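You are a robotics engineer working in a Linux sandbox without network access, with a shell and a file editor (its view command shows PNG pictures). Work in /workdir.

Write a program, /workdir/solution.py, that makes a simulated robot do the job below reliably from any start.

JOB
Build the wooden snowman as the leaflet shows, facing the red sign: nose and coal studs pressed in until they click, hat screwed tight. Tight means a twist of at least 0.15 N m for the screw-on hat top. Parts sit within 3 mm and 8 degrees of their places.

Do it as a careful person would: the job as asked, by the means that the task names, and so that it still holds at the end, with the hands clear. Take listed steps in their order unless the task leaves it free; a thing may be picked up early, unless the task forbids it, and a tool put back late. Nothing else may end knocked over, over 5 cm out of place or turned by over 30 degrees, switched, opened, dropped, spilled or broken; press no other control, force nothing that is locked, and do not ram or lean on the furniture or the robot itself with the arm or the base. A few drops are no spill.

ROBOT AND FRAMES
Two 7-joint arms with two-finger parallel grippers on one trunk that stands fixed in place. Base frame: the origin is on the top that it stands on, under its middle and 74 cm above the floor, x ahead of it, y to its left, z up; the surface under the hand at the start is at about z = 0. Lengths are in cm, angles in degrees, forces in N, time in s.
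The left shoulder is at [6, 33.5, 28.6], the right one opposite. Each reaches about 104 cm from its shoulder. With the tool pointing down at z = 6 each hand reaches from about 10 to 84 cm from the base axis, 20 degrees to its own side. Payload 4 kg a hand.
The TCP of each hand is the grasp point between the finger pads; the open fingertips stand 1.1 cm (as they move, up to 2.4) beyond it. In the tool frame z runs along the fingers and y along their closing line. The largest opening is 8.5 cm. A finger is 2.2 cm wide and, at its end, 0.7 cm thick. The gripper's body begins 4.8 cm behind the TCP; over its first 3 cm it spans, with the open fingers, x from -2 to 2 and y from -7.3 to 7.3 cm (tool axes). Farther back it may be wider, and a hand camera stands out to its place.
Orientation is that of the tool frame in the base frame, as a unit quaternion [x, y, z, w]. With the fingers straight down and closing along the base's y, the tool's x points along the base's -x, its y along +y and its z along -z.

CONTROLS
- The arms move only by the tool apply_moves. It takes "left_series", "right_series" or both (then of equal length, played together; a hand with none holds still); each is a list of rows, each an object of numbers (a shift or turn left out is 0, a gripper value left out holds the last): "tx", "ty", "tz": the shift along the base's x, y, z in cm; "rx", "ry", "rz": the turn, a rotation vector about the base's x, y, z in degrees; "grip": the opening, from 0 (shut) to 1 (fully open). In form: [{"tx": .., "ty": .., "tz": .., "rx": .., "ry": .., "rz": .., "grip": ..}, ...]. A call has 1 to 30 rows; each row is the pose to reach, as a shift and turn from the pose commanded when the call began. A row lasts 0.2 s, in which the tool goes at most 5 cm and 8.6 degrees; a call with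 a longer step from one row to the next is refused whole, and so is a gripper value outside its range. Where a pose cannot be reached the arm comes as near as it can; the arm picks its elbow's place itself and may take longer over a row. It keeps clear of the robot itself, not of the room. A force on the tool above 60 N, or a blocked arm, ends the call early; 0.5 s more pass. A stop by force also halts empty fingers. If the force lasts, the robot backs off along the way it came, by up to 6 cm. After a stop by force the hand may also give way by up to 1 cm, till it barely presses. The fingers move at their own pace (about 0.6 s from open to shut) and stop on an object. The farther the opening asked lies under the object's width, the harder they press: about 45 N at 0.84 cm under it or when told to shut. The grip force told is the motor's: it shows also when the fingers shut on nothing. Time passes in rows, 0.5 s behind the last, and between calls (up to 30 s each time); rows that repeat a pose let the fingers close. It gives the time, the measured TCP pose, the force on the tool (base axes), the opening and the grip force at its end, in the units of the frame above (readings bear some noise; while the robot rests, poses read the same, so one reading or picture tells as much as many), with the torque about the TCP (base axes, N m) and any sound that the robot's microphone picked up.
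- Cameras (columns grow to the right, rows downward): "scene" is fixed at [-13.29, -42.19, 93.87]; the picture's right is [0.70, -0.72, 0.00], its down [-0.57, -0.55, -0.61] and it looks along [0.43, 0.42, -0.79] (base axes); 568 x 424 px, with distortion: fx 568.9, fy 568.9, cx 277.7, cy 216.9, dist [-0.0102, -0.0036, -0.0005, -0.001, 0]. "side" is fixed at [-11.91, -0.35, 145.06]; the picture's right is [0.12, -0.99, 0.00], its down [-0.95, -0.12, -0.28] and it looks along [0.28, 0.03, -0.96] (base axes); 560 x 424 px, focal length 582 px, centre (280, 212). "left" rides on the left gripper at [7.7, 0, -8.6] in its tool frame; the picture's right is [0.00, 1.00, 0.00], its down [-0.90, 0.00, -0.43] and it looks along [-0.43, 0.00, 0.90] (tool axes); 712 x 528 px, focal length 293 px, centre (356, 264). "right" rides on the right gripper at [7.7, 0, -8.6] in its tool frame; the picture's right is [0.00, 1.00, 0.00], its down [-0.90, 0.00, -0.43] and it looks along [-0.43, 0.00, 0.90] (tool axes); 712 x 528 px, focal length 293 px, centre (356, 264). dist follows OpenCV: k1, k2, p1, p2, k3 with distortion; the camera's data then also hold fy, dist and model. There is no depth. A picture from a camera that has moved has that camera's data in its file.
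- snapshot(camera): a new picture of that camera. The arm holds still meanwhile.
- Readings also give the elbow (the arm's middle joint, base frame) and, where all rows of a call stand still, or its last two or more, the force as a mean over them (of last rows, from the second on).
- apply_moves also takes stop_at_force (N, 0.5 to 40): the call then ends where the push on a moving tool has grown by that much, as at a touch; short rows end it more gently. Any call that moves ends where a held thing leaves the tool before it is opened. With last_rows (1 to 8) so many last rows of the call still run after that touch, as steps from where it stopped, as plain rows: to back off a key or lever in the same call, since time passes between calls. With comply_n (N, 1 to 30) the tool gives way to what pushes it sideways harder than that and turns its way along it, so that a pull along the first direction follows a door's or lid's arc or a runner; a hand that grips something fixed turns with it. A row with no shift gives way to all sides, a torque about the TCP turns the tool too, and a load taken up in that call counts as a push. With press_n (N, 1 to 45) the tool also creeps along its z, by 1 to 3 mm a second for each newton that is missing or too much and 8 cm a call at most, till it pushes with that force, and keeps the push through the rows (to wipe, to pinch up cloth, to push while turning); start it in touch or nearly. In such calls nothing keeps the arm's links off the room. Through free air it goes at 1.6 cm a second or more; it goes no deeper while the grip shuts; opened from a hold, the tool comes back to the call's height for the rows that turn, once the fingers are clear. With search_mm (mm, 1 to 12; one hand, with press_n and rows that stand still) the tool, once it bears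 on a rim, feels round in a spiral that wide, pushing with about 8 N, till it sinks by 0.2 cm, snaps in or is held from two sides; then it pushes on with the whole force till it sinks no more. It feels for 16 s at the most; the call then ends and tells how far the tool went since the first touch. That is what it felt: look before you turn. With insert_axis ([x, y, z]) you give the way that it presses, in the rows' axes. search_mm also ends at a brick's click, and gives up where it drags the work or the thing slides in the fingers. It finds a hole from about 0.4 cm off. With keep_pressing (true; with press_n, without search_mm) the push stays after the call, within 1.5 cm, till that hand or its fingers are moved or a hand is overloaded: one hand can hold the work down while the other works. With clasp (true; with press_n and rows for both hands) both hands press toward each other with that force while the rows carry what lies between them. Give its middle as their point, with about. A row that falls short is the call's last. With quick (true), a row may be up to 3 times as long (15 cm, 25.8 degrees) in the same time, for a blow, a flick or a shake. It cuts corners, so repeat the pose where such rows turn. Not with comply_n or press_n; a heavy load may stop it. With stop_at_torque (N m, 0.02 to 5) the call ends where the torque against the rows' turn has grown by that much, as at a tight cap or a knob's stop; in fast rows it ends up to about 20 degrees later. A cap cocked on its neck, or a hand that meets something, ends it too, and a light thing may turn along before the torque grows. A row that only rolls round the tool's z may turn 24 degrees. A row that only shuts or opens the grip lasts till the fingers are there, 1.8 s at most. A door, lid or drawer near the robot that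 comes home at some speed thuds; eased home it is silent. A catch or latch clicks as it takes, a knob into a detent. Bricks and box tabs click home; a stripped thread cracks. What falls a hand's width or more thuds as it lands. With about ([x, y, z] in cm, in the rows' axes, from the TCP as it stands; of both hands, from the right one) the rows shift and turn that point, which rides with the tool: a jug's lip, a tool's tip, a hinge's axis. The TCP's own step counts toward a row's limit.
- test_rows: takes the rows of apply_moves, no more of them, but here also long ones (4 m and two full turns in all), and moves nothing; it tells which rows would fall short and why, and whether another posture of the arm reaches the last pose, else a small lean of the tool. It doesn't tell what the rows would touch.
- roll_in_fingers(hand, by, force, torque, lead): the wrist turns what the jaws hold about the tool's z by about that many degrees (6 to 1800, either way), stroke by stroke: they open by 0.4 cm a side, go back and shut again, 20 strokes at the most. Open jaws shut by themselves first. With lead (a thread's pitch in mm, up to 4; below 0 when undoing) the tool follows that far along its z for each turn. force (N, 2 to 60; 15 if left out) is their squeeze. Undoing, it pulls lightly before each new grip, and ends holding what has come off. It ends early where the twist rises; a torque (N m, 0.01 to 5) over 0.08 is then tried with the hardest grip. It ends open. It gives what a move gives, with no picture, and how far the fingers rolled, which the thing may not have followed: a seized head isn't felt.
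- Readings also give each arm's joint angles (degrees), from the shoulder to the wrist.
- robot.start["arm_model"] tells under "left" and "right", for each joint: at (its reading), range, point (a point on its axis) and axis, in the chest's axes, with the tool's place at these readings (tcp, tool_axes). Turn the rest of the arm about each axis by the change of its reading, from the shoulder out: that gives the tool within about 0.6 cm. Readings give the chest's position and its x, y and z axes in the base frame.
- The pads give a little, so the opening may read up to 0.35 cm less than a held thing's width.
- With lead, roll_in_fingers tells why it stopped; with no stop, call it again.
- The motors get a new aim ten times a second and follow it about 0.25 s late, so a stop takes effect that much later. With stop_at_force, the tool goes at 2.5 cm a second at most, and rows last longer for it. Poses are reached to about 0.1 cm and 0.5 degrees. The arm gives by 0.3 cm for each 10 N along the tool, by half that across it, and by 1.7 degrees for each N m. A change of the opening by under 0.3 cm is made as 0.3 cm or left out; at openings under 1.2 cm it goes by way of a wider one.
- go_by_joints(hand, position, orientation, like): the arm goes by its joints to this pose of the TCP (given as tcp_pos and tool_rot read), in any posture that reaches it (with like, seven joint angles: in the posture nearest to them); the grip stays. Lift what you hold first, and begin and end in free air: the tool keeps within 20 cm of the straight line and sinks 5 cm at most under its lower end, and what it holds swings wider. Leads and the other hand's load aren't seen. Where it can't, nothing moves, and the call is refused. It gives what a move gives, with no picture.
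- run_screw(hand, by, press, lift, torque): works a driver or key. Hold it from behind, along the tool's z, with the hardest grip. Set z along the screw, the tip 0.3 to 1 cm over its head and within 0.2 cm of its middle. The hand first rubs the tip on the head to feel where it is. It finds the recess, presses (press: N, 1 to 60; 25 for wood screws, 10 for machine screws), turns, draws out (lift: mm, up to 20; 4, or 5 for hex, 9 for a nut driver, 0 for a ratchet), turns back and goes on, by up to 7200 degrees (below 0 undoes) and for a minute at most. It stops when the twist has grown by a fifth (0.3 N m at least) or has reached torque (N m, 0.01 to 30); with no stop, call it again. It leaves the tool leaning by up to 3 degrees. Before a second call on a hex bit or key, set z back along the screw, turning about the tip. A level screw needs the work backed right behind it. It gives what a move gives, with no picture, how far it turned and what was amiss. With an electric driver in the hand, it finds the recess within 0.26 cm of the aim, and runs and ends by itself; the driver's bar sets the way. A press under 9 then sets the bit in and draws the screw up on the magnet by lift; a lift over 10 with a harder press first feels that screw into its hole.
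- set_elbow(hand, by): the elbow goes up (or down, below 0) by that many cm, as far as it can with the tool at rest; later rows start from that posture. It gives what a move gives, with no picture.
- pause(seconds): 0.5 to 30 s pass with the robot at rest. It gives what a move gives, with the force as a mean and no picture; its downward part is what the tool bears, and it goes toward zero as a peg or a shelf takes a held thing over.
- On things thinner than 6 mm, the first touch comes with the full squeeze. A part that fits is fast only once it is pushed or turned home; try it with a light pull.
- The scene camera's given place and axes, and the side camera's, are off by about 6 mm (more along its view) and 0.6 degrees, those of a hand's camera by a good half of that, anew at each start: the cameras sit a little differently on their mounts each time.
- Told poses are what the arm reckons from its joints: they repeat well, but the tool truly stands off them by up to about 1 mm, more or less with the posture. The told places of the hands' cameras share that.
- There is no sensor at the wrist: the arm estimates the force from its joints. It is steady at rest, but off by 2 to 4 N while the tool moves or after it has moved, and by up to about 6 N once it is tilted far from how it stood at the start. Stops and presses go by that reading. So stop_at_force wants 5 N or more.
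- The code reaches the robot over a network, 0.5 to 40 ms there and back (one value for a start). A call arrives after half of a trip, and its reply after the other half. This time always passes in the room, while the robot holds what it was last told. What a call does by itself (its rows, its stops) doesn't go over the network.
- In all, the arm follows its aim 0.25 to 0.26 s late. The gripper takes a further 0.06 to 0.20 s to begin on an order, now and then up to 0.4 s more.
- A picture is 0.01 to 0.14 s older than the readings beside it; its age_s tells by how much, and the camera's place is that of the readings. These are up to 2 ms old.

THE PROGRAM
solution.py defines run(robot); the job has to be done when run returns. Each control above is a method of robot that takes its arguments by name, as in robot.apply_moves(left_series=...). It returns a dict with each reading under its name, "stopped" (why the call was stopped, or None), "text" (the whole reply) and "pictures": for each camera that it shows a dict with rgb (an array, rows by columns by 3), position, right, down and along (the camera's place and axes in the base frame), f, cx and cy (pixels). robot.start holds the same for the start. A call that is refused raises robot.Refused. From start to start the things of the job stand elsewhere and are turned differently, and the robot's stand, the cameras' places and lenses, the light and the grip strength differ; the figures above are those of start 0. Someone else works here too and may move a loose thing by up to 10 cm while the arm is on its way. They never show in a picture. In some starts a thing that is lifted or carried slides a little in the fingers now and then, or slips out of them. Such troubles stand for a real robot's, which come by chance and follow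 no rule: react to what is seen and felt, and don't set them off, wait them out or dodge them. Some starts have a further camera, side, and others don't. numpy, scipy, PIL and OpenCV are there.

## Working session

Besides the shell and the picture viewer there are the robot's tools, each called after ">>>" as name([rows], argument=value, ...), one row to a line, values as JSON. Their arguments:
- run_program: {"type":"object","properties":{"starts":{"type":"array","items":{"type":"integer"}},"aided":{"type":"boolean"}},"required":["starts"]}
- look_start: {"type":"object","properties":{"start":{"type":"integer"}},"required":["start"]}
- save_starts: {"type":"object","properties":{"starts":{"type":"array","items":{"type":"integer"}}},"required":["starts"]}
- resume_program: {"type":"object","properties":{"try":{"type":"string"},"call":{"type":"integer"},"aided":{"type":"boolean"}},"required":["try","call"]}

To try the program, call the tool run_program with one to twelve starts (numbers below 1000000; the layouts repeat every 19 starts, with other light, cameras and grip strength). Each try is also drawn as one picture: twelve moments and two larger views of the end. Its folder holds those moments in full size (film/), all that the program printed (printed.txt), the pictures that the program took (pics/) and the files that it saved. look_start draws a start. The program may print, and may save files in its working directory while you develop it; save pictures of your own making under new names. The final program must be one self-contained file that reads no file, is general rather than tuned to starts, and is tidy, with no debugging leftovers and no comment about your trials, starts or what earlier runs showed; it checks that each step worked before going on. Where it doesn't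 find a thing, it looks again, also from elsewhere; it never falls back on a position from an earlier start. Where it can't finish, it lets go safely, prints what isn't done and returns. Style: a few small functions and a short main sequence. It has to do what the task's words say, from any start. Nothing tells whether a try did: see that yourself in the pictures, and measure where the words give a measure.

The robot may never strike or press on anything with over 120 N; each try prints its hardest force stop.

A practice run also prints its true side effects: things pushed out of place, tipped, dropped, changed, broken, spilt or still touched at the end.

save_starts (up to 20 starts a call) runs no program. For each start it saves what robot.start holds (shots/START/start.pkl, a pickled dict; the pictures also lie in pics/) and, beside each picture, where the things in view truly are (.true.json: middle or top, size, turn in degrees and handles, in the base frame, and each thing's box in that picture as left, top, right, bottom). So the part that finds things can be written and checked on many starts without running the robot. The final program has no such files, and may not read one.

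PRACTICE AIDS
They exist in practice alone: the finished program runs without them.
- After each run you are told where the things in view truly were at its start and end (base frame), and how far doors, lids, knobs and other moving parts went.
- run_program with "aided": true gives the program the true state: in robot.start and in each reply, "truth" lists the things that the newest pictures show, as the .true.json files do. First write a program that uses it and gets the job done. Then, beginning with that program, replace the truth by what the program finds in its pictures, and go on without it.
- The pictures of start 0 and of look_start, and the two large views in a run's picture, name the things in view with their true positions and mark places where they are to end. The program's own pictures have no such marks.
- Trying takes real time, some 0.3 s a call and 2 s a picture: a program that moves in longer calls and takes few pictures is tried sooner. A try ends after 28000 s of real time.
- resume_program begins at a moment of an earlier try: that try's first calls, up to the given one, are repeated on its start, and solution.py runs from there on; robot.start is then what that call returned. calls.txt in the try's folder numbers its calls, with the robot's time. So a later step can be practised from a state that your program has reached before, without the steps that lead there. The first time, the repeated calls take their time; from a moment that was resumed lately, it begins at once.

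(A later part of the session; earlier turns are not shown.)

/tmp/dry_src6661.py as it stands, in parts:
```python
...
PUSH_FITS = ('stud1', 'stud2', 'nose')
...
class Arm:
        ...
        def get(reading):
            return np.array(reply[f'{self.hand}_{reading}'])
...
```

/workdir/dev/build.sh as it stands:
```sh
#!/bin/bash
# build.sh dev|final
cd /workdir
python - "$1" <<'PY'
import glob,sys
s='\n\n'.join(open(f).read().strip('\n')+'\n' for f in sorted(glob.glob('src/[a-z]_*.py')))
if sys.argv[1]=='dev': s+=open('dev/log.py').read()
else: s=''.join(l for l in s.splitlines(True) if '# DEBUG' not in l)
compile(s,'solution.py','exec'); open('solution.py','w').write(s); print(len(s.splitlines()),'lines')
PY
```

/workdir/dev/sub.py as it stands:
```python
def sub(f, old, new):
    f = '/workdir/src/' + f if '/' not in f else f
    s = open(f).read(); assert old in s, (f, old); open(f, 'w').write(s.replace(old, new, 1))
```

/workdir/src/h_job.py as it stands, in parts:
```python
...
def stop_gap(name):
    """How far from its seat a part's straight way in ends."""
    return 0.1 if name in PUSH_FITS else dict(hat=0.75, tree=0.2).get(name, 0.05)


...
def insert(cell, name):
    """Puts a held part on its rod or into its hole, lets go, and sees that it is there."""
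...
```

```bash
cd /workdir; cat src/f_1look* src/f_2find*
```

```text
# ---------------------------------------------------------------- how things look

Piece = namedtuple('Piece', 'colour points facing', defaults=[None])
Patch = namedtuple('Patch', 'far thing piece pixels', defaults=[None])
MOUNT = shift(CAMERA) @ turn(Y, -25.5) @ turn(Z, 90)
BEAD = np.vstack([ring(np.cos(up), np.sin(up), 8) for up in np.linspace(-1.3, 1.3, 5)])

# Each colour against the table's: mean and spread of log(red / green), log(blue / green) and log(green).
COLOURS = dict(
    table=((0, 0, -.05), (.04, .035, .28)),
    white=((.2, .09, .15), (.045, .06, .22)),
    grey=((.19, .11, -.5), (.05, .06, .2)),
    black=((.09, .06, -1.22), (.1, .08, .32)),
    red=((1.15, .15, -1), (.38, .07, .55)),
    orange=((.76, -.48, -.35), (.1, .18, .3)),
    wood=((.39, -.2, -.15), (.06, .07, .38)),
    brown=((.47, -.33, -1.1), (.12, .12, .28)),
    straw=((.37, -.53, -.4), (.07, .13, .3)),
    fir=((-.38, -.27, -.55), (.14, .07, .28)))
# No edge shows against the same colour, but wood on wood has one, and black on the fingers has none.
MERGES = dict(wood=(), black=('black', 'limb'))


def block(*sides):
    return np.array(np.meshgrid(*sides), float).reshape(3, -1).T


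def turned(colour, *profile):
    return Piece(colour, np.vstack([ring(r, z, int(20 + 5 * r)) for z, r in np.reshape(profile, (-1, 2))]))


def spot(pose, radius):
    return Piece('hole', apply(pose, ring(radius, 0, 16)), pose[:3, 2])


def shapes():
    """The convex pieces of each thing, with the marks that are on them."""
    shape = {name: [turned(*piece) for piece in pieces] for name, pieces in PROFILES.items()}
    shape['board'] = [Piece('wood', block((-10.5, 10.5), (-5.2, 5.2), (0, PLATE)))]
    shape['leaflet'] = [Piece('white', apply(LEAFLET, block((-21, 21), (-14.85, 14.85), 0)))]
    shape['stand'] += [Piece('red', block((4.16, 5.84), (-3.04, 3.04), PLATE), Z)]
    shape['stand'] += [spot(shift(*SEATS[name].pose[:2, 3], PLATE - .05), .33) for name in ('broom', 'tree')]
    for ball, (_, height) in BALLS.items():
        shape[ball] += [spot(socket(ball) @ shift(-.09 * Z), .33), spot(shift(height * Z), .47), spot(turn(Y, 180), .47)]
    shape['middle'] += [spot(socket('middle', yaw, 35) @ shift(-.09 * Z), .33) for yaw in (90, -90)]
    shape['head'] += [spot(socket('head', yaw, 24), .2) for yaw in (24, -24)]
    return shape


SHAPES = shapes()


def balanced(rgb, table):
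    """The picture in shares of the table's colour, and that colour; the old one where little table shows."""
    pixels = rgb[::4, ::4].reshape(-1, 3) + 1.0
    red, green, blue = pixels.T
    cloth = pixels[(abs(red / green - 0.8) < 0.11) & (abs(blue / green - 0.84) < 0.1) & (green > 70)]
    if len(cloth) > 1000:
        table = np.median(cloth[cloth[:, 1] >= np.median(cloth[:, 1])], axis=0)
    return cv2.GaussianBlur((rgb / table).astype(np.float32), (0, 0), 0.6), table


def likeness(image):
    """How surely each pixel has each colour. Shaded white and glossy black both look grey; a hole is a dark dip."""
    red, green, blue = np.moveaxis(np.log(image + 0.08), -1, 0)
    tones = red - green, blue - green, green
    odds = {name: (1 + sum(((tone - m) / s) ** 2 for tone, m, s in zip(tones, mean, spread)) / 6) ** -4.5
            / np.float32(np.prod(spread)) for name, (mean, spread) in COLOURS.items()}
    total = sum(odds.values()) + 0.05
    like = {name: odds[name] / total for name in odds}
    dip = cv2.morphologyEx(green, cv2.MORPH_BLACKHAT, np.ones((27, 27)))
    return dict(like, white=like['white'] + 0.7 * like['grey'], black=like['black'] + 0.7 * (like['grey'] + like['brown']),
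                steel=like['white'] + like['grey'] + like['black'], wood=like['wood'] + like['brown'] + like['straw'],
                orange=like['orange'] + like['brown'], hole=np.clip(2 * dip - 0.4, 0, 1))


def sample(image, pixels):
    """An image's values at places given as (column, row)."""
    flat = np.reshape(pixels, (-1, 2)).astype(np.float32)
    rows = np.resize(flat, (len(flat) // 512 + 1, 512, 2))
    values = cv2.remap(image, rows, None, cv2.INTER_LINEAR if image.dtype == np.float32 else cv2.INTER_NEAREST)
    return values.reshape(-1, *image.shape[2:])[:len(flat)].reshape(np.shape(pixels)[:-1] + image.shape[2:])


def sunk(cell, thing):
    """The height on a thing's axis up to which its rod or peg is hidden in other things."""
    if thing.name == 'stand':
        return max((SEATS[name].pose[2, 3] + length(name) for name, part in cell.things.items()
                    if part.base is thing and name in ON_ROD), default=0)
    if thing.base and thing.name not in ON_ROD and SEATS[thing.name].base in cell.things:
        offset = (inv(cell.seat(thing.name)) @ thing.pose)[:3, 3]
        return (SEATS[thing.name].depth - offset[2]) * (norm(offset[:2]) < 0.6)
    on_board = thing.base is None and kind(thing.name) in ON_BOARD and thing.pose[2, 2] > 0.9
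    return PLATE - thing.pose[2, 3] if on_board else 0


def layers_of(cell, thing, eye):
    """A thing's pieces where they are, with their distances; wide flat ones count as behind all else."""
    pose, floor, layers = thing.pose, sunk(cell, thing), []
    for colour, points, facing in SHAPES[kind(thing.name)]:
        if facing is not None:
            if unit(eye - apply(pose, points[0])) @ pose[:3, :3] @ facing > 0.35 and cell.eyes.roll_doubt(thing) < 15:
                layers.append(Patch(layers[0].far - 0.001, thing, Piece(colour, apply(pose, points), facing)))
            continue
        wide = np.ptp(points[:, 0]) > 12
        if wide or points[:, 2].max() > floor:
            points = apply(pose, points if wide else np.maximum(points, [-np.inf, -np.inf, floor]))
            layers.append(Patch(norm(points.mean(0) - eye) + 100 * wide, thing, Piece(colour, points)))
    return layers


class Picture:
    """What a hand's camera saw, and where the robot's limbs were then."""

    def __init__(self, cell, arm, lens):
        shot = cell.robot.snapshot(camera=arm.hand)['pictures'][arm.hand]
        self.arm, self.lens, self.joints = arm, lens, {each: each.joints for each in cell.arms}
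        self.tool = pose_of(shot['position'], np.transpose([shot['right'], shot['down'], shot['along']])) @ inv(MOUNT)
        self.focus, self.centre = shot['f'], np.array([shot['cx'], shot['cy']]) - 0.5
        self.image, lens.table = balanced(shot['rgb'], lens.table)
        self.like = likeness(self.image)
        arm.bias = shift(self.tool[:3, 3] - arm.reading[:3, 3])
        self.limbs = [sphere[:3] + sphere[3] * BEAD for sphere in TRUNK]
        for each in cell.arms:
            _, elbow, wrist = forward(each.hand, each.joints)
            self.limbs += [apply(each.pose, box[:3] + block(*[(-half, half) for half in box[3:6] + box[6]]))
                           for box in hand_boxes(each.width)[:9 if each is arm else None]]
            places = np.r_[np.linspace(shoulder(each.hand), elbow, 8), np.linspace(elbow, wrist, 6)]
            self.limbs += [place + 5.5 * BEAD for place in places]
        self.draw(cell)

    def project(self, points):
        """Pixels and depths."""
        local = apply(inv(self.camera), points)
        return local[..., :2] / np.maximum(local[..., 2:], 0.3) * self.focus + self.centre, local[..., 2]

    def within(self, pixels, depths):
        return (abs(pixels - self.centre) < self.centre - 4).all(-1) & (depths > 7)

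    def in_front(self, points):
        """A convex piece without what lies behind the camera."""
        depths = (points - self.eye) @ self.camera[:3, 2] - 1.5
        front = depths > 0
        shares = depths[front, None, None] / (depths[front, None, None] - depths[~front, None])
        return np.r_[points[front], (points[front, None] + shares * (points[~front] - points[front, None])).reshape(-1, 3)]

    def draw(self, cell):
        """Lists the known pieces from back to front, and works out which of them each pixel should show."""
        self.camera = self.tool @ self.arm.local @ self.lens.local
        self.eye = self.camera[:3, 3]
        layers = [Patch(norm(points.mean(0) - self.eye), None, Piece('limb', points)) for points in self.limbs]
        layers += [layer for thing in cell.things.values() for layer in layers_of(cell, thing, self.eye)]
        self.patches, self.shown = [Patch(np.inf, None, Piece('table', None))], np.zeros(self.image.shape[:2], np.int16)
        for layer in sorted(layers, key=lambda layer: -layer.far):
            piece = layer.piece._replace(points=self.in_front(layer.piece.points))
            pixels = self.project(piece.points)[0]
            if len(pixels) and (pixels.max(0) > 0).all() and (pixels.min(0) < 2 * self.centre).all():
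                outline = cv2.convexHull(np.clip(pixels, -9000, 9000).round().astype(np.int32))
                cv2.fillConvexPoly(self.shown, outline, len(self.patches))
                if layer.thing is None:
                    cv2.polylines(self.shown, [outline], True, len(self.patches), 5)
                self.patches.append(layer._replace(piece=piece, pixels=pixels))

    def explained(self, colour):
        """Which patches have that colour, or any colour."""
        return np.array([False] + [patch.piece.colour in (colour, 'limb') for patch in self.patches[1:]])

    def evidence(self, colour, points):
        """How much of a colour shows at these points, and whether that tells anything about something new there."""
        pixels, depths = self.project(points)
        far = np.array([0 if patch.thing and patch.thing.name == 'leaflet' else patch.far for patch in self.patches])
        far[self.explained(colour)] = 0
        plain = far[sample(self.shown, pixels)] > norm(points - self.eye, axis=-1)
        return sample(self.like[colour], pixels), plain & self.within(pixels, depths)

    def showing(self, thing, points):
        """The pixels of these points, and whether that thing (None: the table) should show there."""
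        pixels, depths = self.project(points)
        own = np.array([patch.thing is thing and patch.piece.colour != 'limb' for patch in self.patches])
        return pixels, own[sample(self.shown, pixels)] & self.within(pixels, depths)

    def colouring(self, thing):
        """Whether enough of a thing should show to judge it, and what shares of that have its colours and the table's."""
        area = whole = own = bare = 1e-9
        for index, patch in enumerate(self.patches):
            if patch.thing is thing and patch.piece.colour in COLOURS:
                there = self.shown == index
                area, whole = area + there.sum(), whole + cv2.contourArea(cv2.convexHull(patch.pixels.astype(np.float32)))
                own, bare = own + self.like[patch.piece.colour][there].sum(), bare + self.like['table'][there].sum()
        return area > 30 + 0.2 * whole and norm(thing.pose[:3, 3] - self.eye) > 9, own / area, bare / area

    def rim(self, index):
        """Points on a patch's outline that are in plain view, with their pixels and outward directions."""
        patch = self.patches[index]
        loop = cv2.convexHull(patch.pixels.astype(np.float32), returnPoints=False)[:, 0]
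        loop = np.r_[loop, loop[0]]
        sides = np.diff(patch.pixels[loop], axis=0)
        gone = np.r_[0, np.cumsum(norm(sides, axis=1))]
        at = np.linspace(0, gone[-1], int(np.clip(gone[-1] / 3, 10, 150)) + 2)[1:-1]
        points = np.transpose([np.interp(at, gone, column) for column in patch.piece.points[loop].T])
        out = unit(sides[np.clip(np.searchsorted(gone, at) - 1, 0, len(sides) - 1)] @ [[0, -1], [1, 0]])
        pixels, depths = self.project(points)
        inner, outer = sample(self.shown, pixels - 1.5 * out), sample(self.shown, pixels + 2.5 * out)
        merging = np.array([other.piece.colour in MERGES.get(patch.piece.colour, [patch.piece.colour])
                            for other in self.patches])
        clear = (inner == index) & (outer < index) & ~merging[outer] & self.within(pixels, depths)
        return points[clear], pixels[clear], out[clear]

    def edges(self, colour, pixels, out, reach):
        """How far out from each pixel that colour ends, within a reach, and how plain the edge is."""
        steps = np.arange(-reach.max() - 3, reach.max() + 3.1, 0.5)
        line = pixels[:, None] + steps[:, None] * out[:, None]
        image, like, steps = sample(self.image, line), sample(self.like[colour], line), steps[6:-6]
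        slope = norm(image[:, 7:-5] ** 2 - image[:, 5:-7] ** 2, axis=-1)
        contrast = norm(np.sqrt(image[:, 8:-4] + 0.05) - np.sqrt(image[:, 4:-8] + 0.05), axis=-1)
        ends = (like[:, :-12] + like[:, 2:-10] - like[:, 10:-2] - like[:, 12:]) / 2
        peak = np.pad((slope[:, 1:-1] >= slope[:, :-2]) & (slope[:, 1:-1] >= slope[:, 2:]), ((0, 0), (1, 1)))
        plain = peak * np.minimum(contrast / 0.2, 1) * np.clip(ends + 0.35, 0, 1)
        best = np.argmax(plain * np.exp(-(steps / reach[:, None]) ** 2) * (1 + contrast), axis=1)
        before, top, after = (slope[np.arange(len(best)), np.clip(best + i, 0, len(steps) - 1)] for i in (-1, 0, 1))
        nudge = np.clip((after - before) / (4 * top - 2 * before - 2 * after + 1e-6), -1, 1)
        return steps[best] + 0.5 * nudge, plain[np.arange(len(best)), best]
# ---------------------------------------------------------------- finding things

COMPASS = ring(1, 0, 12)[:, :2].T
ALONG = np.array([[.17], [.5], [.83]])
Find = namedtuple('Find', 'merit pose base', defaults=[None])
CONVINCING = 2.5


def sketch(name, floor):
    """A thing's rough look above a height on its axis: one piece for each colour, the widest first."""
    shape, pieces = SHAPES[kind(name)], []
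    for colour in dict.fromkeys(piece.colour for piece in shape if piece.colour in COLOURS):
        points = np.vstack([piece.points for piece in shape if piece.colour == colour])
        points = points[np.unique(np.argmax(points @ np.r_[BEAD, apply(turn(Z, 22), BEAD)].T, axis=0))]
        pieces.append(Piece(colour, np.maximum(points, [-np.inf, -np.inf, floor])))
    return sorted(pieces, key=lambda piece: -np.ptp(piece.points[:, 0]))


def agreement(pictures, pieces, poses, play):
    """For each pose: how much of its outline has the right colour inside and not outside."""
    seen, right = np.full(len(poses), 1e-6), np.zeros(len(poses))
    for colour, points, _ in pieces:
        points = carried(poses, points)
        middle = (points.max(1) + points.min(1))[:, None, None] / 2
        for picture in pictures:
            extremes = np.argmax(picture.project(points)[0] @ COMPASS, axis=1)
            corners = np.take_along_axis(points, extremes[..., None], 1)[:, :, None]
            sides, sight = np.roll(corners, -1, 1) - corners, picture.eye - middle
            scale, out = picture.focus / norm(sight, axis=-1), np.cross(unit(sight), sides)
            rim, weight, out = corners + ALONG * sides, norm(out, axis=-1) * scale / len(ALONG), unit(out)
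            room = ((corners - middle) * out).sum(-1)
            margin = play * np.minimum(room, 6) + 1.1 / scale
            inner, usable = picture.evidence(colour, rim - np.minimum(margin, room)[..., None] * out)
            outer, also = picture.evidence(colour, rim + margin[..., None] * out)
            weight = weight * usable * also
            seen, right = seen + weight.sum((1, 2)), right + (weight * inner * (1 - outer)).sum((1, 2))
    return (right / seen - 0.25) * seen ** 0.4


def best_guess(judge, guesses, spread, posed):
    """Breeds from the guesses whose poses are judged best, with ever less play."""
    chance = np.random.default_rng(len(guesses))
    for play in np.geomspace(0.45, 0.05, 11):
        merit = judge(posed(guesses), play)
        order = np.argsort(-merit)
        best = Find(merit[order[0]], posed(guesses[order[:1]])[0])
        guesses = np.tile(guesses[np.resize(order, 16)], (10, 1))
        guesses[16:] += chance.normal(0, 2 * play, guesses[16:].shape) * spread
    return best


def ground(cell, places):
    """The height of what a thing would rest on there."""
    level = np.zeros(len(places))
    if 'stand' in cell.things:
        level[norm(places[:, :2] - cell.things['stand'].pose[:2, 3], axis=1) < DISC] = PLATE
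    if 'board' in cell.things:
        level[(abs(apply(inv(cell.things['board'].pose), places)[:, :2]) < [10.5, 5.2]).all(1)] = PLATE
    return level


def blobs(pictures, colour, points, size):
    """The indices of the points where the pictures show that colour, but not all round it."""
    def vote(places):
        like, usable = np.swapaxes([picture.evidence(colour, places) for picture in pictures], 0, 1)
        return (like * usable).sum(0) / (usable.sum(0) + 0.3)
    votes = vote(points)
    likely = np.flatnonzero(votes > 0.3)
    votes = votes[likely] - vote(points[likely, None] + ring(0.9 * size, 0, 6)).mean(1)
    return likely[np.argsort(-votes)[:min((votes > 0.2).sum(), 100)]]


def resting(cell, pictures, name, tilt):
    """The best pose that the pictures offer for a thing that rests at about that tilt."""
    standing_in = kind(name) in ON_BOARD and not tilt
    pieces = sketch(name, SEATS[name].depth if standing_in else 0)
    colour, points, _ = pieces[name == 'brim' and not tilt]
    middle, size = points.mean(0), np.ptp(pieces[0].points[:, 0])

    def posed(guesses):
        poses = turn(Z, guesses[:, 3]) @ turn(Y, guesses[:, 4]) @ shift(-middle)
        return shift(guesses[:, :3] - lowest(name, poses)[:, None] * Z) @ poses

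    step = min(0.3 * size, 3)
    places = block(np.arange(-3, 70, step), np.arange(-62, 62, step), 0)
    places[:, 2] = 0.4 if standing_in else ground(cell, places) * (name in SEATS)
    places = places[blobs(pictures, colour, places + apply(posed(np.array([[0, 0, 0, 0, tilt]]))[0], middle), size)]
    lying = tilt % 180 > 0
    yaws = range(-120, -59, 10) if name == 'leaflet' else range(0, 360, 20) if lying or name not in SEATS else [180]
    guesses = np.array([[*place, yaw, tilt] for place in places for yaw in yaws])
    if not len(guesses):
        return Find(0, None)
    spread = step / 2, step / 2, 0, 10 * (len(yaws) > 1), 4 * lying
    find = best_guess(partial(agreement, pictures, pieces), guesses, spread, posed)
    return find._replace(merit=find.merit * (1.1 if tilt == FALLS.get(kind(name), [0])[0] else 1))


def seated(cell, pictures, name):
    """The best pose that the pictures offer for a part on its rod or in its hole."""
    def posed(guesses):
        return cell.seat(name) @ shift(abs(guesses[:, :1]) * Z) @ turn(X, guesses[:, 1]) @ turn(Y, guesses[:, 2])
    loose = name not in ON_ROD
    judge = partial(agreement, pictures, sketch(name, loose * SEATS[name].depth))
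    find = best_guess(judge, block(np.arange(0, 1, 0.2), 0, 0), [0.15, 5 * loose, 5 * loose], posed)
    return find._replace(merit=1.2 * find.merit, base=cell.things[SEATS[name].base])


def locate(cell, pictures, name, handled):
    finds = [resting(cell, pictures, name, tilt) for tilt in FALLS.get(kind(name), [0])]
    if handled and name in SEATS and SEATS[name].base in cell.things:
        finds.append(seated(cell, pictures, name))
    log('   locate', name, *['%.1f' % f.merit for f in finds])  # DEBUG
    return max(finds, key=lambda find: find.merit)


def darkness(pictures, ball, poses):
    """For each pose of a ball and each of its marks: how plainly a hole shows there; below 0 where none does."""
    marks = SHAPES[ball.name][1:]
    places = carried(poses, np.array([mark.points.mean(0) for mark in marks]))
    outward, total = np.array([mark.facing for mark in marks]) @ poses[:, :3, :3].swapaxes(1, 2), 0
    for picture in pictures:
        pixels, own = picture.showing(ball, places)
        scale = picture.focus / norm(picture.eye - places[0, 0])
        middle, around = (cv2.GaussianBlur(picture.like['hole'], (0, 0), cm * scale) for cm in (0.12, 0.45))
        facing = np.clip(4 * (unit(picture.eye - places) * outward).sum(-1) - 1.2, 0, 1)
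        total += own * facing * (sample(middle - around, pixels) - 0.22)
    return total


def orientation(pictures, ball):
    """A ball's pose by its marks, and whether its front hole was seen."""
    half = BALLS[ball.name][1] / 2 * Z

    def posed(guesses):
        first, tilt, last = guesses.T
        return shift(apply(ball.pose, half)) @ turn(Z, first) @ turn(Y, tilt) @ turn(Z, last) @ shift(-half)

    def best(firsts, tilts, lasts, spread):
        return best_guess(lambda poses, _: darkness(pictures, ball, poses).sum(1), block(firsts, tilts, lasts), spread, posed)

    find, around = best(range(0, 360, 4), 0, 0, [2, 0, 0]), range(0, 360, 10)
    if ball.base is None:
        others = best(range(0, 360, 4), 180, 0, [2, 0, 0]), best(around, range(25, 156, 10), around, [5, 5, 5])
        log('   orient', ball.name, *['%.2f' % f.merit for f in [find, *others]])  # DEBUG
        find = max(find._replace(merit=1.2 * find.merit + 0.15), *others, key=lambda find: find.merit)
    marks = darkness(pictures, ball, find.pose[None])[0]
    log('   marks', marks)  # DEBUG
    return find.pose, marks[0] > 0.12 and (ball.base is not None or marks[1:].sum() > 0.05)


def clutter(cell, pictures):
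    """Spheres for the wall behind the leaflet, and for places that show neither bare table nor a known thing."""
    places, seen, bare = block(range(14, 71, 4), range(-72, 73, 4), 0), False, False
    for picture in pictures:
        picture.draw(cell)
        pixels, open_table = picture.showing(None, places[:, None] + ring(1.4, 0, 5))
        seen |= open_table.all(1)
        bare |= (open_table * sample(picture.like['table'], pixels)).max(1) > 0.05
    taken = places[seen & ~bare]
    wall = apply(cell.things['leaflet'].pose, 18 * Y) if 'leaflet' in cell.things else 48 * X
    return np.r_[np.c_[taken + 4 * Z, np.full(len(taken), 4)], [[*wall + 1000 * X + 30 * Z, 1000]]]
```

```bash
cd /workdir; cat src/f_3eyes*; cat dev/log.py; cat dev/dry.py dev/dryall.sh
```

```text
# ---------------------------------------------------------------- keeping track of things

THINGS = ('stand', 'board', 'leaflet', *BALLS, 'brim', 'scarf', 'hat', 'tree', 'broom', 'twig1', 'twig2', 'nose',
          'stud1', 'stud2')
PICTURES_NEEDED = dict(stand=2, board=6, leaflet=6)
ROUGHNESS = dict(leaflet=.4, board=.05, broom=.08, twig=.06, scarf=.05, tree=.05, brim=.04)


def point_motion(pose, points):
    """How points that ride on a pose move with its six small shifts and turns."""
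    axes = pose[:3, :3].T
    swing = np.radians(np.cross(axes, points[:, None] - pose[:3, 3]))
    return np.concatenate([np.broadcast_to(axes, swing.shape), swing], 1)


def nudged(pose, change):
    return pose @ pose_of(change[:3], Rotation.from_rotvec(change[3:], degrees=True).as_matrix())


class Filter:
    """A Kalman filter over the poses of all things, the cameras' mounts and the arms' errors, fed by outlines."""

    def __init__(self, cell):
        self.cell, self.matches = cell, {}
        self.lenses = {arm: Lens(arm) for arm in cell.arms}
        keys = [*cell.arms, *SIDE, *THINGS]
        self.slots = {key: slice(6 * i, 6 * i + 6) for i, key in enumerate(keys)}
        self.doubt = np.zeros((6 * len(keys), 6 * len(keys)))
        for lens in self.lenses.values():
            self.loosen(lens, lens.pose, (.3, .3, .45, .35, .35, .35))

    def slot(self, node):
        return self.slots[getattr(node, 'name', node)]

    def roll_doubt(self, thing):
        return np.sqrt(abs(np.diag(self.doubt)[self.slot(thing)][5]))

    def reset(self, node):
        self.doubt[self.slot(node)] = self.doubt[:, self.slot(node)] = 0

    def loosen(self, node, frame, spread):
        """Admits that a pose may be off by so many cm and degrees along and about a frame's axes."""
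        own = inv(node.pose) @ frame
        spread = np.c_[point_motion(own, np.zeros((1, 3)))[0], np.r_[np.zeros((3, 3)), own[:3, :3].T]].T * spread
        self.doubt[self.slot(node), self.slot(node)] += spread @ spread.T

    def shifts(self, picture, thing, points, out, is_round):
        """How far each point moves outward in the picture with each of the unknowns; a round outline shows no roll."""
        camera, rows = picture.camera, np.zeros((len(points), len(self.doubt)))
        local = apply(inv(camera), points)
        across = np.c_[out, -(out * local[:, :2]).sum(1) / local[:, 2]] * picture.focus / local[:, 2:] @ camera[:3, :3].T
        links = [(picture.lens, camera, -1), (picture.arm, picture.tool @ picture.arm.local, -1)]
        axis = thing.pose[:3, 2]
        spin = is_round * (point_motion(thing.pose, points)[:, 5] * across).sum(1)
        while thing is not None:
            links.append((thing, thing.pose, 1))
            thing = thing.base
        for node, pose, sign in links:
            motion = np.einsum('nkj,nj->nk', point_motion(pose, points), across)
            rows[:, self.slot(node)] += sign * (motion - np.outer(spin, np.r_[0, 0, 0, axis @ pose[:3, :3]]))
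        return rows

    def measure(self, picture, index, change, share):
        """What one patch's edges tell, as normal equations; the patch as a whole may be a little off or swollen."""
        _, thing, piece, _ = picture.patches[index]
        points, pixels, out = picture.rim(index)
        if len(points) < 4:
            return 0
        rows = self.shifts(picture, thing, points, out, piece.facing is None and kind(thing.name) in PROFILES)
        unsure = (np.sqrt(abs((rows @ self.doubt * rows).sum(1))) + 1) * share
        rough = 0.25 + ROUGHNESS.get(kind(thing.name), 0.02) * picture.focus / norm(points[0] - picture.eye)
        gaps, plain = picture.edges(piece.colour, pixels, out, np.clip(2.5 * unsure + rough, 2, 16))
        trust = plain * (plain > 0.2) / (1 + (gaps / (0.4 + 0.6 * rough + unsure)) ** 2) ** 2
        self.matches[thing.name].extend((plain > 0.2) & (abs(gaps) < 1 + rough))
        full = np.c_[rows, gaps + rows @ change, 0.7 * rough * out, np.full(len(out), rough)] * np.sqrt(trust)[:, None] / 0.6
        full = full.T @ full
        return full[:-3, :-3] - full[:-3, -3:] @ np.linalg.solve(full[-3:, -3:] + np.eye(3), full[-3:, :-3])

    def refine(self, picture, names=THINGS):
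        """Fits the outlines of these things to a picture's edges, and notes which points found their edge."""
        for arm, lens in self.lenses.items():
            if abs(picture.joints[arm] - lens.joints).max() > 12:
                self.reset(arm)
                arm.local, lens.joints = SAME, picture.joints[arm]
                self.loosen(arm, arm.pose, (.07, .07, .07, .1, .1, .1))
        size = len(self.doubt)
        change = np.zeros(size)
        picture.draw(self.cell)
        for share in (1, .7, .4, .2, .1):
            self.matches.update({name: [] for name in names})
            full = np.zeros((size + 1, size + 1))
            for index, patch in enumerate(picture.patches):
                if patch.thing and patch.thing.name in names:
                    full += self.measure(picture, index, change, share)
            doubt = np.linalg.solve(np.eye(size) + self.doubt @ full[:-1, :-1], self.doubt)
            step, change = doubt @ full[:-1, -1] - change, doubt @ full[:-1, -1]
            for node in (*self.cell.arms, *self.lenses.values(), *self.cell.things.values()):
                node.local = nudged(node.local, step[self.slot(node)])
            picture.draw(self.cell)
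        self.doubt = (doubt + doubt.T) / 2

    def fit(self, name):
        """The share of a thing's outline that found its edge in the last picture; 1 if little of it showed."""
        return np.mean(self.matches[name]) if len(self.matches[name]) > 15 else 1


class Lens(Thing):
    """A hand's camera, with the table's colour as it sees it and the posture that the arm's error was found in."""

    def __init__(self, arm):
        super().__init__(arm.hand, arm, MOUNT)
        self.table, self.joints = np.array([130, 165, 140]), np.full(7, np.inf)


class Eyes(Filter):
    """Finds the things, follows them from picture to picture, and notices when one is gone."""

    def __init__(self, cell):
        super().__init__(cell)
        self.pictures, self.lost, self.riders = [], {}, {}
        self.kit = {name: Thing(name, None, SAME) for name in THINGS}

    def put(self, name, base, local, roll_known=True):
        thing = self.cell.things[name] = self.kit[name]
        thing.base, thing.local = base, local
        self.lost.pop(name, None)
        self.cell.ghosts.pop(name, None)
        self.reset(thing)
        self.unsettle(thing)
        self.loosen(thing, thing.pose, (0, 0, 0, 0, 0, 40 * (name in BALLS and not roll_known)))
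        self.cell.things.update({rider: self.kit[rider] for rider in self.riders.pop(name, ())})

    def swap(self, name):
        """Lets a part and its twin change names if both lie loose, and tells whether they did."""
        twins = [thing for thing in self.cell.things.values() if kind(thing.name) == kind(name) and thing.base is None]
        for thing, local in zip(twins, [twin.local for twin in reversed(twins)]):
            self.put(thing.name, None, local, self.roll_doubt(thing) < 15)
        return len(twins) > 1

    def family(self, name):
        return [name] + [other for other, thing in self.cell.things.items() if thing.rides_on(self.kit[name])]

    def forget(self, name):
        """Notes a thing as lost; the arms still avoid its place. What is on it comes back with it."""
        if name in self.cell.things:
            self.lost[name], self.riders[name] = self.kit[name].pose[:3, 3], self.family(name)[1:]
            self.cell.fastened.discard(name)
            bodies = [self.cell.things.pop(each).body() for each in self.family(name)]
            if not isinstance(self.kit[name].base, Arm):
                self.cell.ghosts[name] = np.vstack(bodies)

    def unsettle(self, thing):
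        """Admits that a thing may have moved a little, in the ways that are open to it."""
        pose = thing.pose
        self.loosen(thing, pose, (0, 0, 0, 0, 0, 3 * (thing.name in BALLS or thing.name not in SEATS)))
        if isinstance(thing.base, Arm):
            self.loosen(thing, thing.base.pose @ shift(1.5 * Z), (.2, .02, .2, .5, 2, .5))
        elif thing.base is None:
            lying = abs(pose[2, 2]) < 0.995
            slack = 0.3 if thing.name in SEATS else 0.7
            self.loosen(thing, shift(pose[:3, 3]), (slack, slack, .15 * lying, 0, 0, 5 * lying))
            self.loosen(thing, pose, (0, 0, 0, 3 * lying, 3 * lying, 0))
        elif thing.name in ON_ROD:
            self.loosen(thing, pose, (.02, .02, .3 * (thing.name == 'hat'), 0, 0, 0))
        elif thing.name not in self.cell.fastened:
            self.loosen(thing, pose @ shift(0.7 * Z), (.02, .02, .2, 2, 2, 0))

    def stir(self, *names):
        """Admits that a touch may have moved the stand and these things."""
        for name, thing in self.cell.things.items():
            if name in ('stand', *names):
                self.unsettle(thing)

    def is_amiss(self, picture, thing, expected):
        """Whether a thing isn't where it is thought to be; one that is expected there has to fit well."""
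        shows, own, bare = picture.colouring(thing)
        if expected or self.fit(thing.name) < .5 or shows and bare > .5: log('     see', thing.name, '*' * expected, '%d %.2f %.2f' % (shows, own, bare), len(self.matches[thing.name]), '%.2f' % np.mean(self.matches[thing.name] or [0]))  # DEBUG
        pinned = thing.name in ON_ROD[:-1] and self.cell.is_seated(ON_ROD[ON_ROD.index(thing.name) + 1])
        if pinned or isinstance(thing.base, Arm):
            return False
        return shows and (bare > 0.7 or expected and (own < 0.35 or self.fit(thing.name) < 0.3))

    def look(self, arm, *expected):
        """Takes a picture and fits all things to it. What is amiss is sought anew, and raises Trouble."""
        picture = Picture(self.cell, arm, self.lenses[arm])
        self.pictures = self.pictures[-7:] + [picture]
        self.refine(picture)
        unfit = [name for name in self.cell.things if self.fit(name) < 0.45]
        if unfit:
            log('     refit', *['%s %.2f' % (n, self.fit(n)) for n in unfit])  # DEBUG
            for name in 2 * unfit:
                self.unsettle(self.kit[name])
            self.refine(picture, {each for name in unfit for each in self.family(name)})
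        amiss = [name for name, thing in self.cell.things.items() if self.is_amiss(picture, thing, name in expected)]
        for name in amiss:
            self.forget(name)
        if amiss:
            self.find(1)
            raise Trouble(f'not where it should be: {", ".join(amiss)}')

    def is_missing(self, name):
        return name not in self.cell.things and not any(name in riders for riders in self.riders.values())

    def find(self, count, enough=CONVINCING):
        """Seeks what is missing in the last so many pictures, the large things first. Mere hints are noted."""
        pictures = self.pictures[-count:]
        for name in [name for name in THINGS if count >= PICTURES_NEEDED.get(name, 1)]:
            missing = list(filter(self.is_missing, BALLS if name in BALLS else [name]))
            for picture in pictures if missing else ():
                picture.draw(self.cell)
            finds = {rival: locate(self.cell, pictures, rival, self.kit[rival].base is not None) for rival in missing}
            name = max(finds, key=lambda rival: finds[rival].merit, default=None)
            merit, pose, base = finds[name] if name else Find(0, None)
            if merit > enough:
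                self.put(name, base, inv(base.pose) @ pose if base else pose, roll_known=False)
                for picture in sorted(pictures, key=lambda picture: norm(picture.eye - pose[:3, 3])):
                    self.refine(picture, self.family(name))
            elif merit > 0.4 * enough and count > 2:
                self.lost[name] = pose[:3, 3]

    def orient(self, ball, count):
        """Finds how a ball is turned from the last so many pictures, and tells whether its front was seen."""
        pose, sure = orientation(self.pictures[-count:], ball)
        if ball.base is None:
            pose = shift((ground(self.cell, pose[None, :3, 3])[0] - lowest(ball.name, pose)) * Z) @ pose
        self.put(ball.name, ball.base, inv(ball.base.pose) @ pose if ball.base else pose, roll_known=sure)
        self.refine(self.pictures[-1], [ball.name])
        return sure

# ================================================================ DEV ONLY
import pickle, time, os
np.set_printoptions(precision=2, suppress=True, linewidth=220)
NAMES = {'snowman stand': 'stand', 'big snowball': 'big', 'middle snowball': 'middle', 'snowman head': 'head', 'knitted scarf ring': 'scarf', 'top hat brim': 'brim', 'twig arm': 'twig', 'little fir tree': 'tree', 'toy broom': 'broom', 'screw-on hat top': 'hat', 'carrot nose': 'nose', 'coal stud': 'stud', 'peg board': 'board', 'snowman leaflet': 'leaflet'}
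MIDDLE = dict(stud=1, nose=1.8, twig=3.05, broom=4.4, tree=3.55, hat=1.2, brim=.55, scarf=.45, big=2.7, middle=2.25, head=1.85, stand=9.3, board=.9)
def true_poses(truth):
    P = []
    for t in truth:
        n = NAMES.get(t['name'])
        if not n: continue
        c = np.array(t['centre'], float); a = t['yaw']
        if n in ('stand', 'big', 'middle', 'head'): T = shift(c[0], c[1], t['foot_top_z'][0]) @ turn(Z, a - 90)
        elif n == 'stud': T = shift(c) @ turn(Z, a + 180) @ turn(Y, 180 - t['tilt']) @ shift(0, 0, -1)
        elif n == 'nose': T = shift(c) @ turn(Z, a) @ turn(Y, t['tilt']) @ shift(0, 0, -1.8)
        elif n == 'leaflet': T = shift(c[0], c[1], 0) @ turn(Z, a) @ shift(0, -9.65, 0)
        else: T = shift(c[0], c[1], t['foot_top_z'][0]) @ turn(Z, a)
        P.append((n, T, t))
    return P
LOGFILE = 'log.txt'
def log(*a):
    open(LOGFILE, 'a').write(' '.join(str(x) for x in a) + '\n')
class Spy:
    def __init__(s, robot):
        s.robot, s.n, s.start, s.Refused, s.last = robot, 0, robot.start, robot.Refused, robot.start
    def __getattr__(s, name):
        def call(**kw):
            s.n += 1
            try: r = getattr(s.robot, name)(**kw)
            except s.Refused as e:
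                log(f'[{s.n}] {name} REFUSED {e}'); raise
            s.last = r
            if name == 'snapshot': return r
            h = kw.get('hand') or ('left' if 'left_series' in kw else 'right'); g = lambda k: np.array(r[h + '_' + k])
            opt = {k: v for k, v in kw.items() if k in ('stop_at_force', 'press_n', 'search_mm', 'by', 'stop_at_torque')}
            if 'like' in kw: opt = 'dq %d' % abs(g('joint angles') - kw['like']).max()
            ex = {k: v for k, v in r.items() if not k.startswith(('left_', 'right_', 'chest', 'left joints', 'right joints', 'stopped', 'stops so')) and k not in ('text', 'truth', 'pictures', 't')}
            log(f"[{s.n}] {r['t']:.0f}s", name[:5], h[0], g('tcp_pos'), 'F', g('contact_force'), 'w', g('gripper_width'), g('joint angles').round().astype(int), opt or '', ex or '', (r['stopped'] or '')[:90], 'REACH' if 'out of reach' in r['text'] else '')
            return r
        return call
def traced(f):
    def g(cell, *a, **k):
        log('>>', f.__name__, *[x for x in a if isinstance(x, str)])
        try: return f(cell, *a, **k)
        except Trouble as e:
            if not hasattr(e, 'told'): log('!!', f.__name__, e)
            e.told = 1; raise
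    g.__name__ = f.__name__
    return g
for _n in 'survey search face inspect take put_down set_aside set_up fetch insert straighten click_in hold_stand screw_tight clear_away nudge'.split():
    if _n in globals(): globals()[_n] = traced(globals()[_n])
_plan_transfer = plan_transfer
def plan_transfer(cell, part, goal, holds):
    t = time.process_time(); p = _plan_transfer(cell, part, goal, holds)
    log('   plan', part.name, part.pose[:3, 3], goal.pose[:3, 3], None if p is None else (p[0].arm.hand, round(float(p[0].value), 2), 'h', p[2].height, 'tilt %.0f' % angle(-p[1][:3, 2], Z), 'cam', 'low' if p[1][2, 0] < 0 else 'high'), '%.1fs' % (time.process_time() - t))
    return p
_reach = reach
def reach(cell, way, width, purpose):
    if way: log('   way', purpose, way.arm.hand, round(float(way.value), 2), 'z', way.path[-1][:3, 2], 'x', way.path[-1][:3, 0])
    return _reach(cell, way, width, purpose)
def state_of(cell):
    key = lambda b: getattr(b, 'hand', None) or getattr(b, 'name', None)
    return dict(things={n: (key(t.base), t.local) for n, t in cell.things.items()}, handled={n: key(t.base) for n, t in cell.eyes.kit.items()}, doubt=cell.eyes.doubt.astype(np.float32), clutter=cell.clutter, site=cell.site, fastened=set(cell.fastened), ghosts=dict(cell.ghosts), riders=dict(cell.eyes.riders),
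                arms={a.hand: dict(local=a.local, bias=a.bias, held_width=a.held_width, way_out=a.way_out, course=a.course, attempts=a.attempts) for a in cell.arms}, lenses={l.name: dict(local=l.local, table=l.table, joints=l.joints) for l in cell.eyes.lenses.values()})
def restore(cell, s):
    bases = {**{a.hand: a for a in cell.arms}, **cell.eyes.kit, None: None}; cell.things.clear()
    for n, b in s['handled'].items(): cell.eyes.kit[n].base = bases[b]
    for n, (b, local) in s['things'].items():
        t = cell.things[n] = cell.eyes.kit[n]; t.base, t.local = bases[b], local
    cell.eyes.doubt, cell.clutter, cell.site, cell.fastened = s['doubt'].astype(float), s['clutter'], s['site'], set(s['fastened'])
    cell.ghosts, cell.eyes.riders = s.get('ghosts', {}), s.get('riders', {})
    for a in cell.arms: a.__dict__.update(s['arms'][a.hand]); cell.eyes.lenses[a].__dict__.update(s['lenses'][a.hand])
def errors(cell, truth):
    E = {}
    for m, t in cell.things.items():
        C = [(apply(t.pose, MIDDLE[n] * Z) - tr['centre'], T, tr) for n, T, tr in true_poses(truth) if n == kind(m) and n in MIDDLE]
        if C:
            d, T, tr = min(C, key=lambda c: norm(c[0]))
            if norm(d) < 2.5 or kind(m) not in ('stud', 'twig') or len(C) > 1:
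                E[m] = d, (heading(t.pose[:, 0]) - heading(T[:, 0]) + 180) % 360 - 180 if m in ('stand', *BALLS) else angle(t.pose[:3, 2], Z) - (180 - tr['tilt'] if kind(m) == 'stud' else tr['tilt'])
    return E
_look = Eyes.look
OPS, DEPTH = [], [0]
def recorded(f):
    def g(s, *a, **k):
        if not DEPTH[0]: OPS.append((f.__name__, [('node', getattr(x, 'hand', None) or x.name) if isinstance(x, (Arm, Thing)) else x for x in a], k))
        DEPTH[0] += 1
        try: return f(s, *a, **k)
        finally: DEPTH[0] -= 1
    return g
for _n in 'put forget unsettle stir find orient swap'.split(): setattr(Eyes, _n, recorded(getattr(Eyes, _n)))
def spied_look(s, arm, *expected):
    cell = s.cell; before = state_of(cell); s.k = getattr(s, 'k', 0) + 1
    log(f'[{cell.robot.n + 1}] look {s.k}', arm.hand, *expected[:2])
    ops = OPS[:]; OPS.clear(); DEPTH[0] += 1
    try: _look(s, arm, *expected)
    finally:
        DEPTH[0] -= 1
        r = {**arm.reply, **cell.robot.last}
        if 'pictures' in r and arm.hand in r['pictures']:
            r['pictures'] = {arm.hand: {k: v for k, v in r['pictures'][arm.hand].items() if k != 'rgb'}}
            pickle.dump(dict(before=before, ops=ops, reply=r, hand=arm.hand, expected=expected, call=cell.robot.n), open('look_%03d.pkl' % s.k, 'wb'))
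        if 'truth' in r:
            E = errors(cell, r['truth']); ref = E.get('stand', [0 * Z])[0]; out = []
            for m, (d, a) in E.items():
                t = cell.things[m]; d = d - ref * (t.base is not None)
                if t.base in cell.arms or m in expected[:2] or norm(d) > .3 or abs(a) > 4 and (m not in BALLS or s.roll_doubt(t) < 15): out.append(f"{m}{'*' * (t.base in cell.arms)}{d}{a:.0f}")
            if out: log('     err', *out)
Eyes.look = spied_look
_run = run
_next_step, T0 = next_step, time.time()
def next_step(cell):
    if time.time() - T0 > 3300 and LOGFILE == 'log.txt': print('DEV TIME CAP'); return None
    return _next_step(cell)
def run(robot):
    t, w = time.process_time(), time.time()
    try: _run(Spy(robot))
    finally: log('cpu', time.process_time() - t, 'real', time.time() - w)
import sys, json, glob, numpy as np, os
sys.path.insert(0, '/workdir/dev')
src = ''.join(open(f).read() + '\n' for f in sorted(glob.glob('/workdir/src/[a-z]_*.py'))) + open('/workdir/dev/log.py').read()
SRC = f'/tmp/dry_src{os.getpid()}.py'; open(SRC, 'w').write(src)
exec(compile(src, SRC, 'exec'))
def layout(s):
    T = {}
    for f in glob.glob(f'/workdir/shots/{s}/pics/*.true.json'):
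        for t in json.load(open(f))['things']: T[(t['name'], tuple(t['centre']))] = t
    L = list(T.values()); names = [t['name'] for t in L]
    tw = [np.array(t['centre'][:2]) for t in L if t['name'] == 'twig arm']; br = [t for t in L if t['name'] == 'toy broom']
    if 'peg board' not in names:
        a = br[0]['yaw']; c = np.array(br[0]['centre'][:2]) - (turn(Z, a)[:2, :2] @ [8, 2.8])
        L.append(dict(name='peg board', centre=[*c, .9], yaw=a, tilt=0, foot_top_z=[0, 1.8]))
    if 'snowman leaflet' not in names: L.append(dict(name='snowman leaflet', centre=[57, 12, 13.3], yaw=-90, tilt=0, foot_top_z=[0, 26.5]))
    for n, k in (('coal stud', 2), ('carrot nose', 1), ('screw-on hat top', 1), ('little fir tree', 1), ('top hat brim', 1)):
        for i in range(k - names.count(n)): L.append(dict(name=n, centre=[22 + 8 * i + (len(n) % 3) * 0, -30 - len(n) % 7, .65 if n[0] == 'c' else 1], yaw=30, tilt={'coal stud': 90, 'carrot nose': 104}.get(n, 0), foot_top_z=[0, 1]))
    return L
class Fake:
    class Refused(Exception): pass
    def __init__(s, lay):
        import pickle
        st = pickle.load(open(f'/workdir/shots/{lay}/start.pkl', 'rb')); s.t = 0
        s.T = {h: pose_of(np.array(st[h + '_tcp_pos']), Rotation.from_quat(st[h + '_tool_rot']).as_matrix()) for h in SIDE}
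        s.q = {h: np.array(st[h + '_joint angles']) for h in SIDE}; s.w = {h: 8.5 for h in SIDE}
        s.truth = layout(lay); s.start = s.reply(); s.cell = None
    def reply(s, **kw):
        r = dict(t=s.t, stopped=None, text='', truth=s.truth)
        for h in SIDE:
            r.update({h + '_tcp_pos': s.T[h][:3, 3].tolist(), h + '_tool_rot': Rotation.from_matrix(s.T[h][:3, :3]).as_quat(), h + '_joint angles': s.q[h], h + '_gripper_width': s.w[h], h + '_gripper_force': 0, h + '_contact_force': [0, 0, 0], h + '_torque': [0, 0, 0]})
        r.update(kw); return r
    def apply_moves(s, left_series=None, right_series=None, **kw):
        h = 'left' if left_series else 'right'; rows = left_series or right_series; r = rows[-1]; ex = {}
        d = np.array([r.get(k, 0) for k in ('tx', 'ty', 'tz')]); w = [r.get(k, 0) for k in ('rx', 'ry', 'rz')]
        s.t += .5 + max(.2 * len(rows), norm(d) / 2.5 if 'stop_at_force' in kw else 0)
        s.T[h] = pose_of(s.T[h][:3, 3] + d, Rotation.from_rotvec(w, degrees=True).as_matrix() @ s.T[h][:3, :3])
        q = nearest_posture(h, s.T[h], s.q[h])
        if q is None: log('UNREACHABLE')
        else: s.q[h] = q
        if 'grip' in r:
            s.w[h] = r['grip'] * 8.5; f = sys._getframe(); 
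            while f and f.f_code.co_name not in ('take', 'click_in', 'straighten', 'reach', 'back_out'): f = f.f_back
            if f and 'hold' in f.f_locals and r['grip'] == 0: s.w[h] = f.f_locals['hold'].width
            if f and f.f_code.co_name == 'click_in': s.w[h] = f.f_locals['span']; ex = dict(heard='snap')
        return s.reply(**ex)
    def go_by_joints(s, hand, position, orientation, like):
        s.t += .9 + abs(s.q[hand] - like).max() / 50
        s.T[hand] = pose_of(np.array(position), Rotation.from_quat(orientation).as_matrix()); s.q[hand] = np.array(like); return s.reply()
    def roll_in_fingers(s, hand, **kw): s.t += 60; s.w[hand] = 4.2; return s.reply(stopped='torque asked')
def dry_look(s, arm, *expected):
    s.cell.robot.robot.t += .2; log('snap '); s.doubt = s.doubt * 0 + np.diag(np.diag(s.doubt) * (np.diag(s.doubt) > 225))
def dry_find(s, count, enough=0):
    for n, T, tr in true_poses(s.cell.robot.robot.truth):
        for m in ([n + '1', n + '2'] if n in ('stud', 'twig') else [n]):
            if m not in s.cell.things:
                if m in NUDGED: T = shift((NUDGED.pop(m) - s.kit[m].local[:3, 3]) * [1, 1, 0]) @ s.kit[m].local
                s.put(m, None, T, False); break
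NUDGED = {}
_nudge = nudge
def nudge(cell, name):
    _nudge(cell, name); a = [a for a in cell.arms if a.way_out][0]; p = apply(a.pose, fingertip(0) * Z); NUDGED[name] = p + 1.6 * unit((p - cell.eyes.lost[name]) * [1, 1, 0])
def dry_orient(s, ball, count): s.reset(ball); return True
def clutter(cell, pictures): return np.array([[62, 50, 4, 6], [*apply(cell.things['leaflet'].pose, 18 * Y) + 1000 * X + 30 * Z, 1000]])
Eyes.look, Eyes.find, Eyes.orient = dry_look, dry_find, dry_orient
def hops(L):
    import re
    return max([float(m) for m in re.findall(r'LOADED (\S+)', L)] + [0])
_drive = drive
def drive(cell, arm, corners):
    t = time.process_time(); n = cell.robot.n; top = 0; hop = arm.hop
    def spy(p, q):
        nonlocal top; top = max(top, p[2, 3]); hop(p, q)
    arm.hop = spy
    try: _drive(cell, arm, corners)
    finally: del arm.hop
    if cell.load(arm): log('LOADED %.0f' % top, cell.load(arm).name, cell.robot.n - n, '%.1fs' % (time.process_time() - t))
if __name__ == '__main__':
    for lay in map(int, sys.argv[1:]):
        LOGFILE = f'/tmp/dry_{lay}.txt'; open(LOGFILE, 'w'); t0 = time.time()
        f = Fake(lay); print('== layout', lay); MOST_STEPS = 60; MOST_SETBACKS = 4
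        try: run(f)
        except Trouble as e: print('FATAL', e)
        L = open(LOGFILE).read()
        print('   sim %.0f cpu %.0f' % (f.t, time.time() - t0), 'aside', dict(Counter(l.split()[-1] for l in L.split('\n') if l.startswith('>> set_aside'))), 'unreach', L.count('UNREACH'), 'trees', L.count('tree search'), 'pics', L.count('snap '), 'high', [l.split()[2] + l.split()[1] for l in L.split('\n') if l.startswith('LOADED') and float(l.split()[1]) > 28])
cd /workdir/dev; (python dry.py 0 1 2 3 4 5 6 7 8 9 > /tmp/a.txt 2>&1 & python dry.py 10 11 12 13 14 15 16 17 18 > /tmp/b.txt 2>&1; wait); cat /tmp/a.txt /tmp/b.txt | uniq -c
```

```bash
cd /workdir; grep -n "offset\|>> click_in\|>> insert" runs/021_start202/log.txt | head -40; grep -n "depth\|1.03\|socket('big')" solution.py | head -20
```

```text
146:>> insert big
186:   offset [0.01 0.02 0.09] 0.2
872:>> insert middle
907:   offset [-0.01  0.05  0.12] 0.4
945:>> insert scarf
982:   offset [-0.02 -0.01 -0.11] 0.5
1023:>> insert head
1056:   offset [0.   0.01 0.09] 0.3
1087:>> insert brim
1123:   offset [-0.03 -0.02  0.06] 0.3
1168:>> insert hat
1201:   offset [ 0.01 -0.03  0.67] 0.4
1474:>> insert stud1
1530:   offset [-0.    0.   -0.01] 0.9
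1535:>> click_in stud1
1580:>> insert stud2
1624:   offset [ 0.03 -0.06 -0.07] 0.8
1631:>> click_in stud2
1743:>> insert nose
1800:   offset [0.04 0.   0.11] 0.8
1805:>> click_in stud1
1832:>> click_in stud2
1850:>> click_in nose
1883:>> insert broom
1917:   offset [0.08 0.   0.16] 0.1
1948:>> insert tree
1987:   offset [ 0.11 -0.06  0.2 ] 1.0
2016:>> insert twig1
2066:   offset [-0.15  0.13  0.07] 1.1
2091:>> insert twig2
2141:   offset [0.03 0.01 0.04] 0.3
2176:>> insert twig1
2223:   offset [ 0.04 -0.1   0.05] 0.3
2360:>> click_in nose
2381:>> click_in stud1
2383:>> click_in stud1
2385:>> click_in stud1
2387:>> click_in stud1
2389:>> click_in stud1
2391:>> click_in stud1
264:Hold = namedtuple('Hold', 'height width depth tilts ledge', defaults=[0])
289:Seat = namedtuple('Seat', 'base pose depth')
294:    stud1=Seat('big', socket('big') @ shift(0, 0, -.95), .95),
590:        return SEATS[thing.name].depth - thing.offset()[2, 3]
631:        """Pixels and depths."""
635:    def within(self, pixels, depths):
636:        return (abs(pixels - self.centre) < self.centre - 4).all(-1) & (depths > 4)
646:            pixels, depths = self.project(layer.piece.points)
647:            if depths.max() > 2 and (pixels.max(0) > 0).all() and (pixels.min(0) < 2 * self.centre).all():
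660:        pixels, depths = self.project(points)
664:        return sample(self.like[colour], pixels), plain & self.within(pixels, depths)
668:        pixels, depths = self.project(points)
670:        return pixels, own[sample(self.shown, pixels)] & self.within(pixels, depths)
691:        pixels, depths = self.project(points)
695:        clear = (inner == index) & (outer < index) & ~merging[outer] & self.within(pixels, depths)
789:    pieces = sketch(name, SEATS[name].depth if standing_in else 0)
816:    judge = partial(agreement, pictures, sketch(name, loose * SEATS[name].depth))
1185:    edge = PAD if side < 0.05 else np.clip((spare - hold.depth * down) / side, min(spare / (side + down), PAD), PAD)
1186:    depth = min(hold.depth, (spare - edge * side) / down)
1187:    if min(edge, depth) < 0.18:
```

```bash
cd /workdir; export OMP_NUM_THREADS=1; python - <<'E'
import sys; sys.path.insert(0,'dev')
from sub import sub
sub('src/h_job.py', "return 0.1 if name in PUSH_FITS else dict(hat=0.75, tree=0.2).get(name, 0.05)", "return 0.75 if name == 'hat' else 0.2 if name in ('tree', *PUSH_FITS) else 0.05")
E
cd dev; (python dry.py 9 11 > /tmp/a.txt 2>&1 & python dry.py 13 2 > /tmp/b.txt 2>&1; wait); cat /tmp/a.txt /tmp/b.txt
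```

```text
== layout 9
the snowman is built
   sim 1038 cpu 55 aside {'stand': 1} unreach 0 trees 2 pics 142 high ['head29']
== layout 11
the snowman is built
   sim 1089 cpu 57 aside {'stand': 1, 'nose': 1} unreach 0 trees 4 pics 144 high ['tree38']
== layout 13
the snowman is built
   sim 1124 cpu 65 aside {'big': 1, 'stand': 1} unreach 0 trees 3 pics 144 high ['head29']
== layout 2
the snowman is built
   sim 1148 cpu 52 aside {'stand': 1, 'stud2': 1, 'nose': 1} unreach 0 trees 3 pics 146 high ['brim29', 'tree36']
```

```bash
cd /workdir; dev/build.sh dev
```

```text
2001 lines
```

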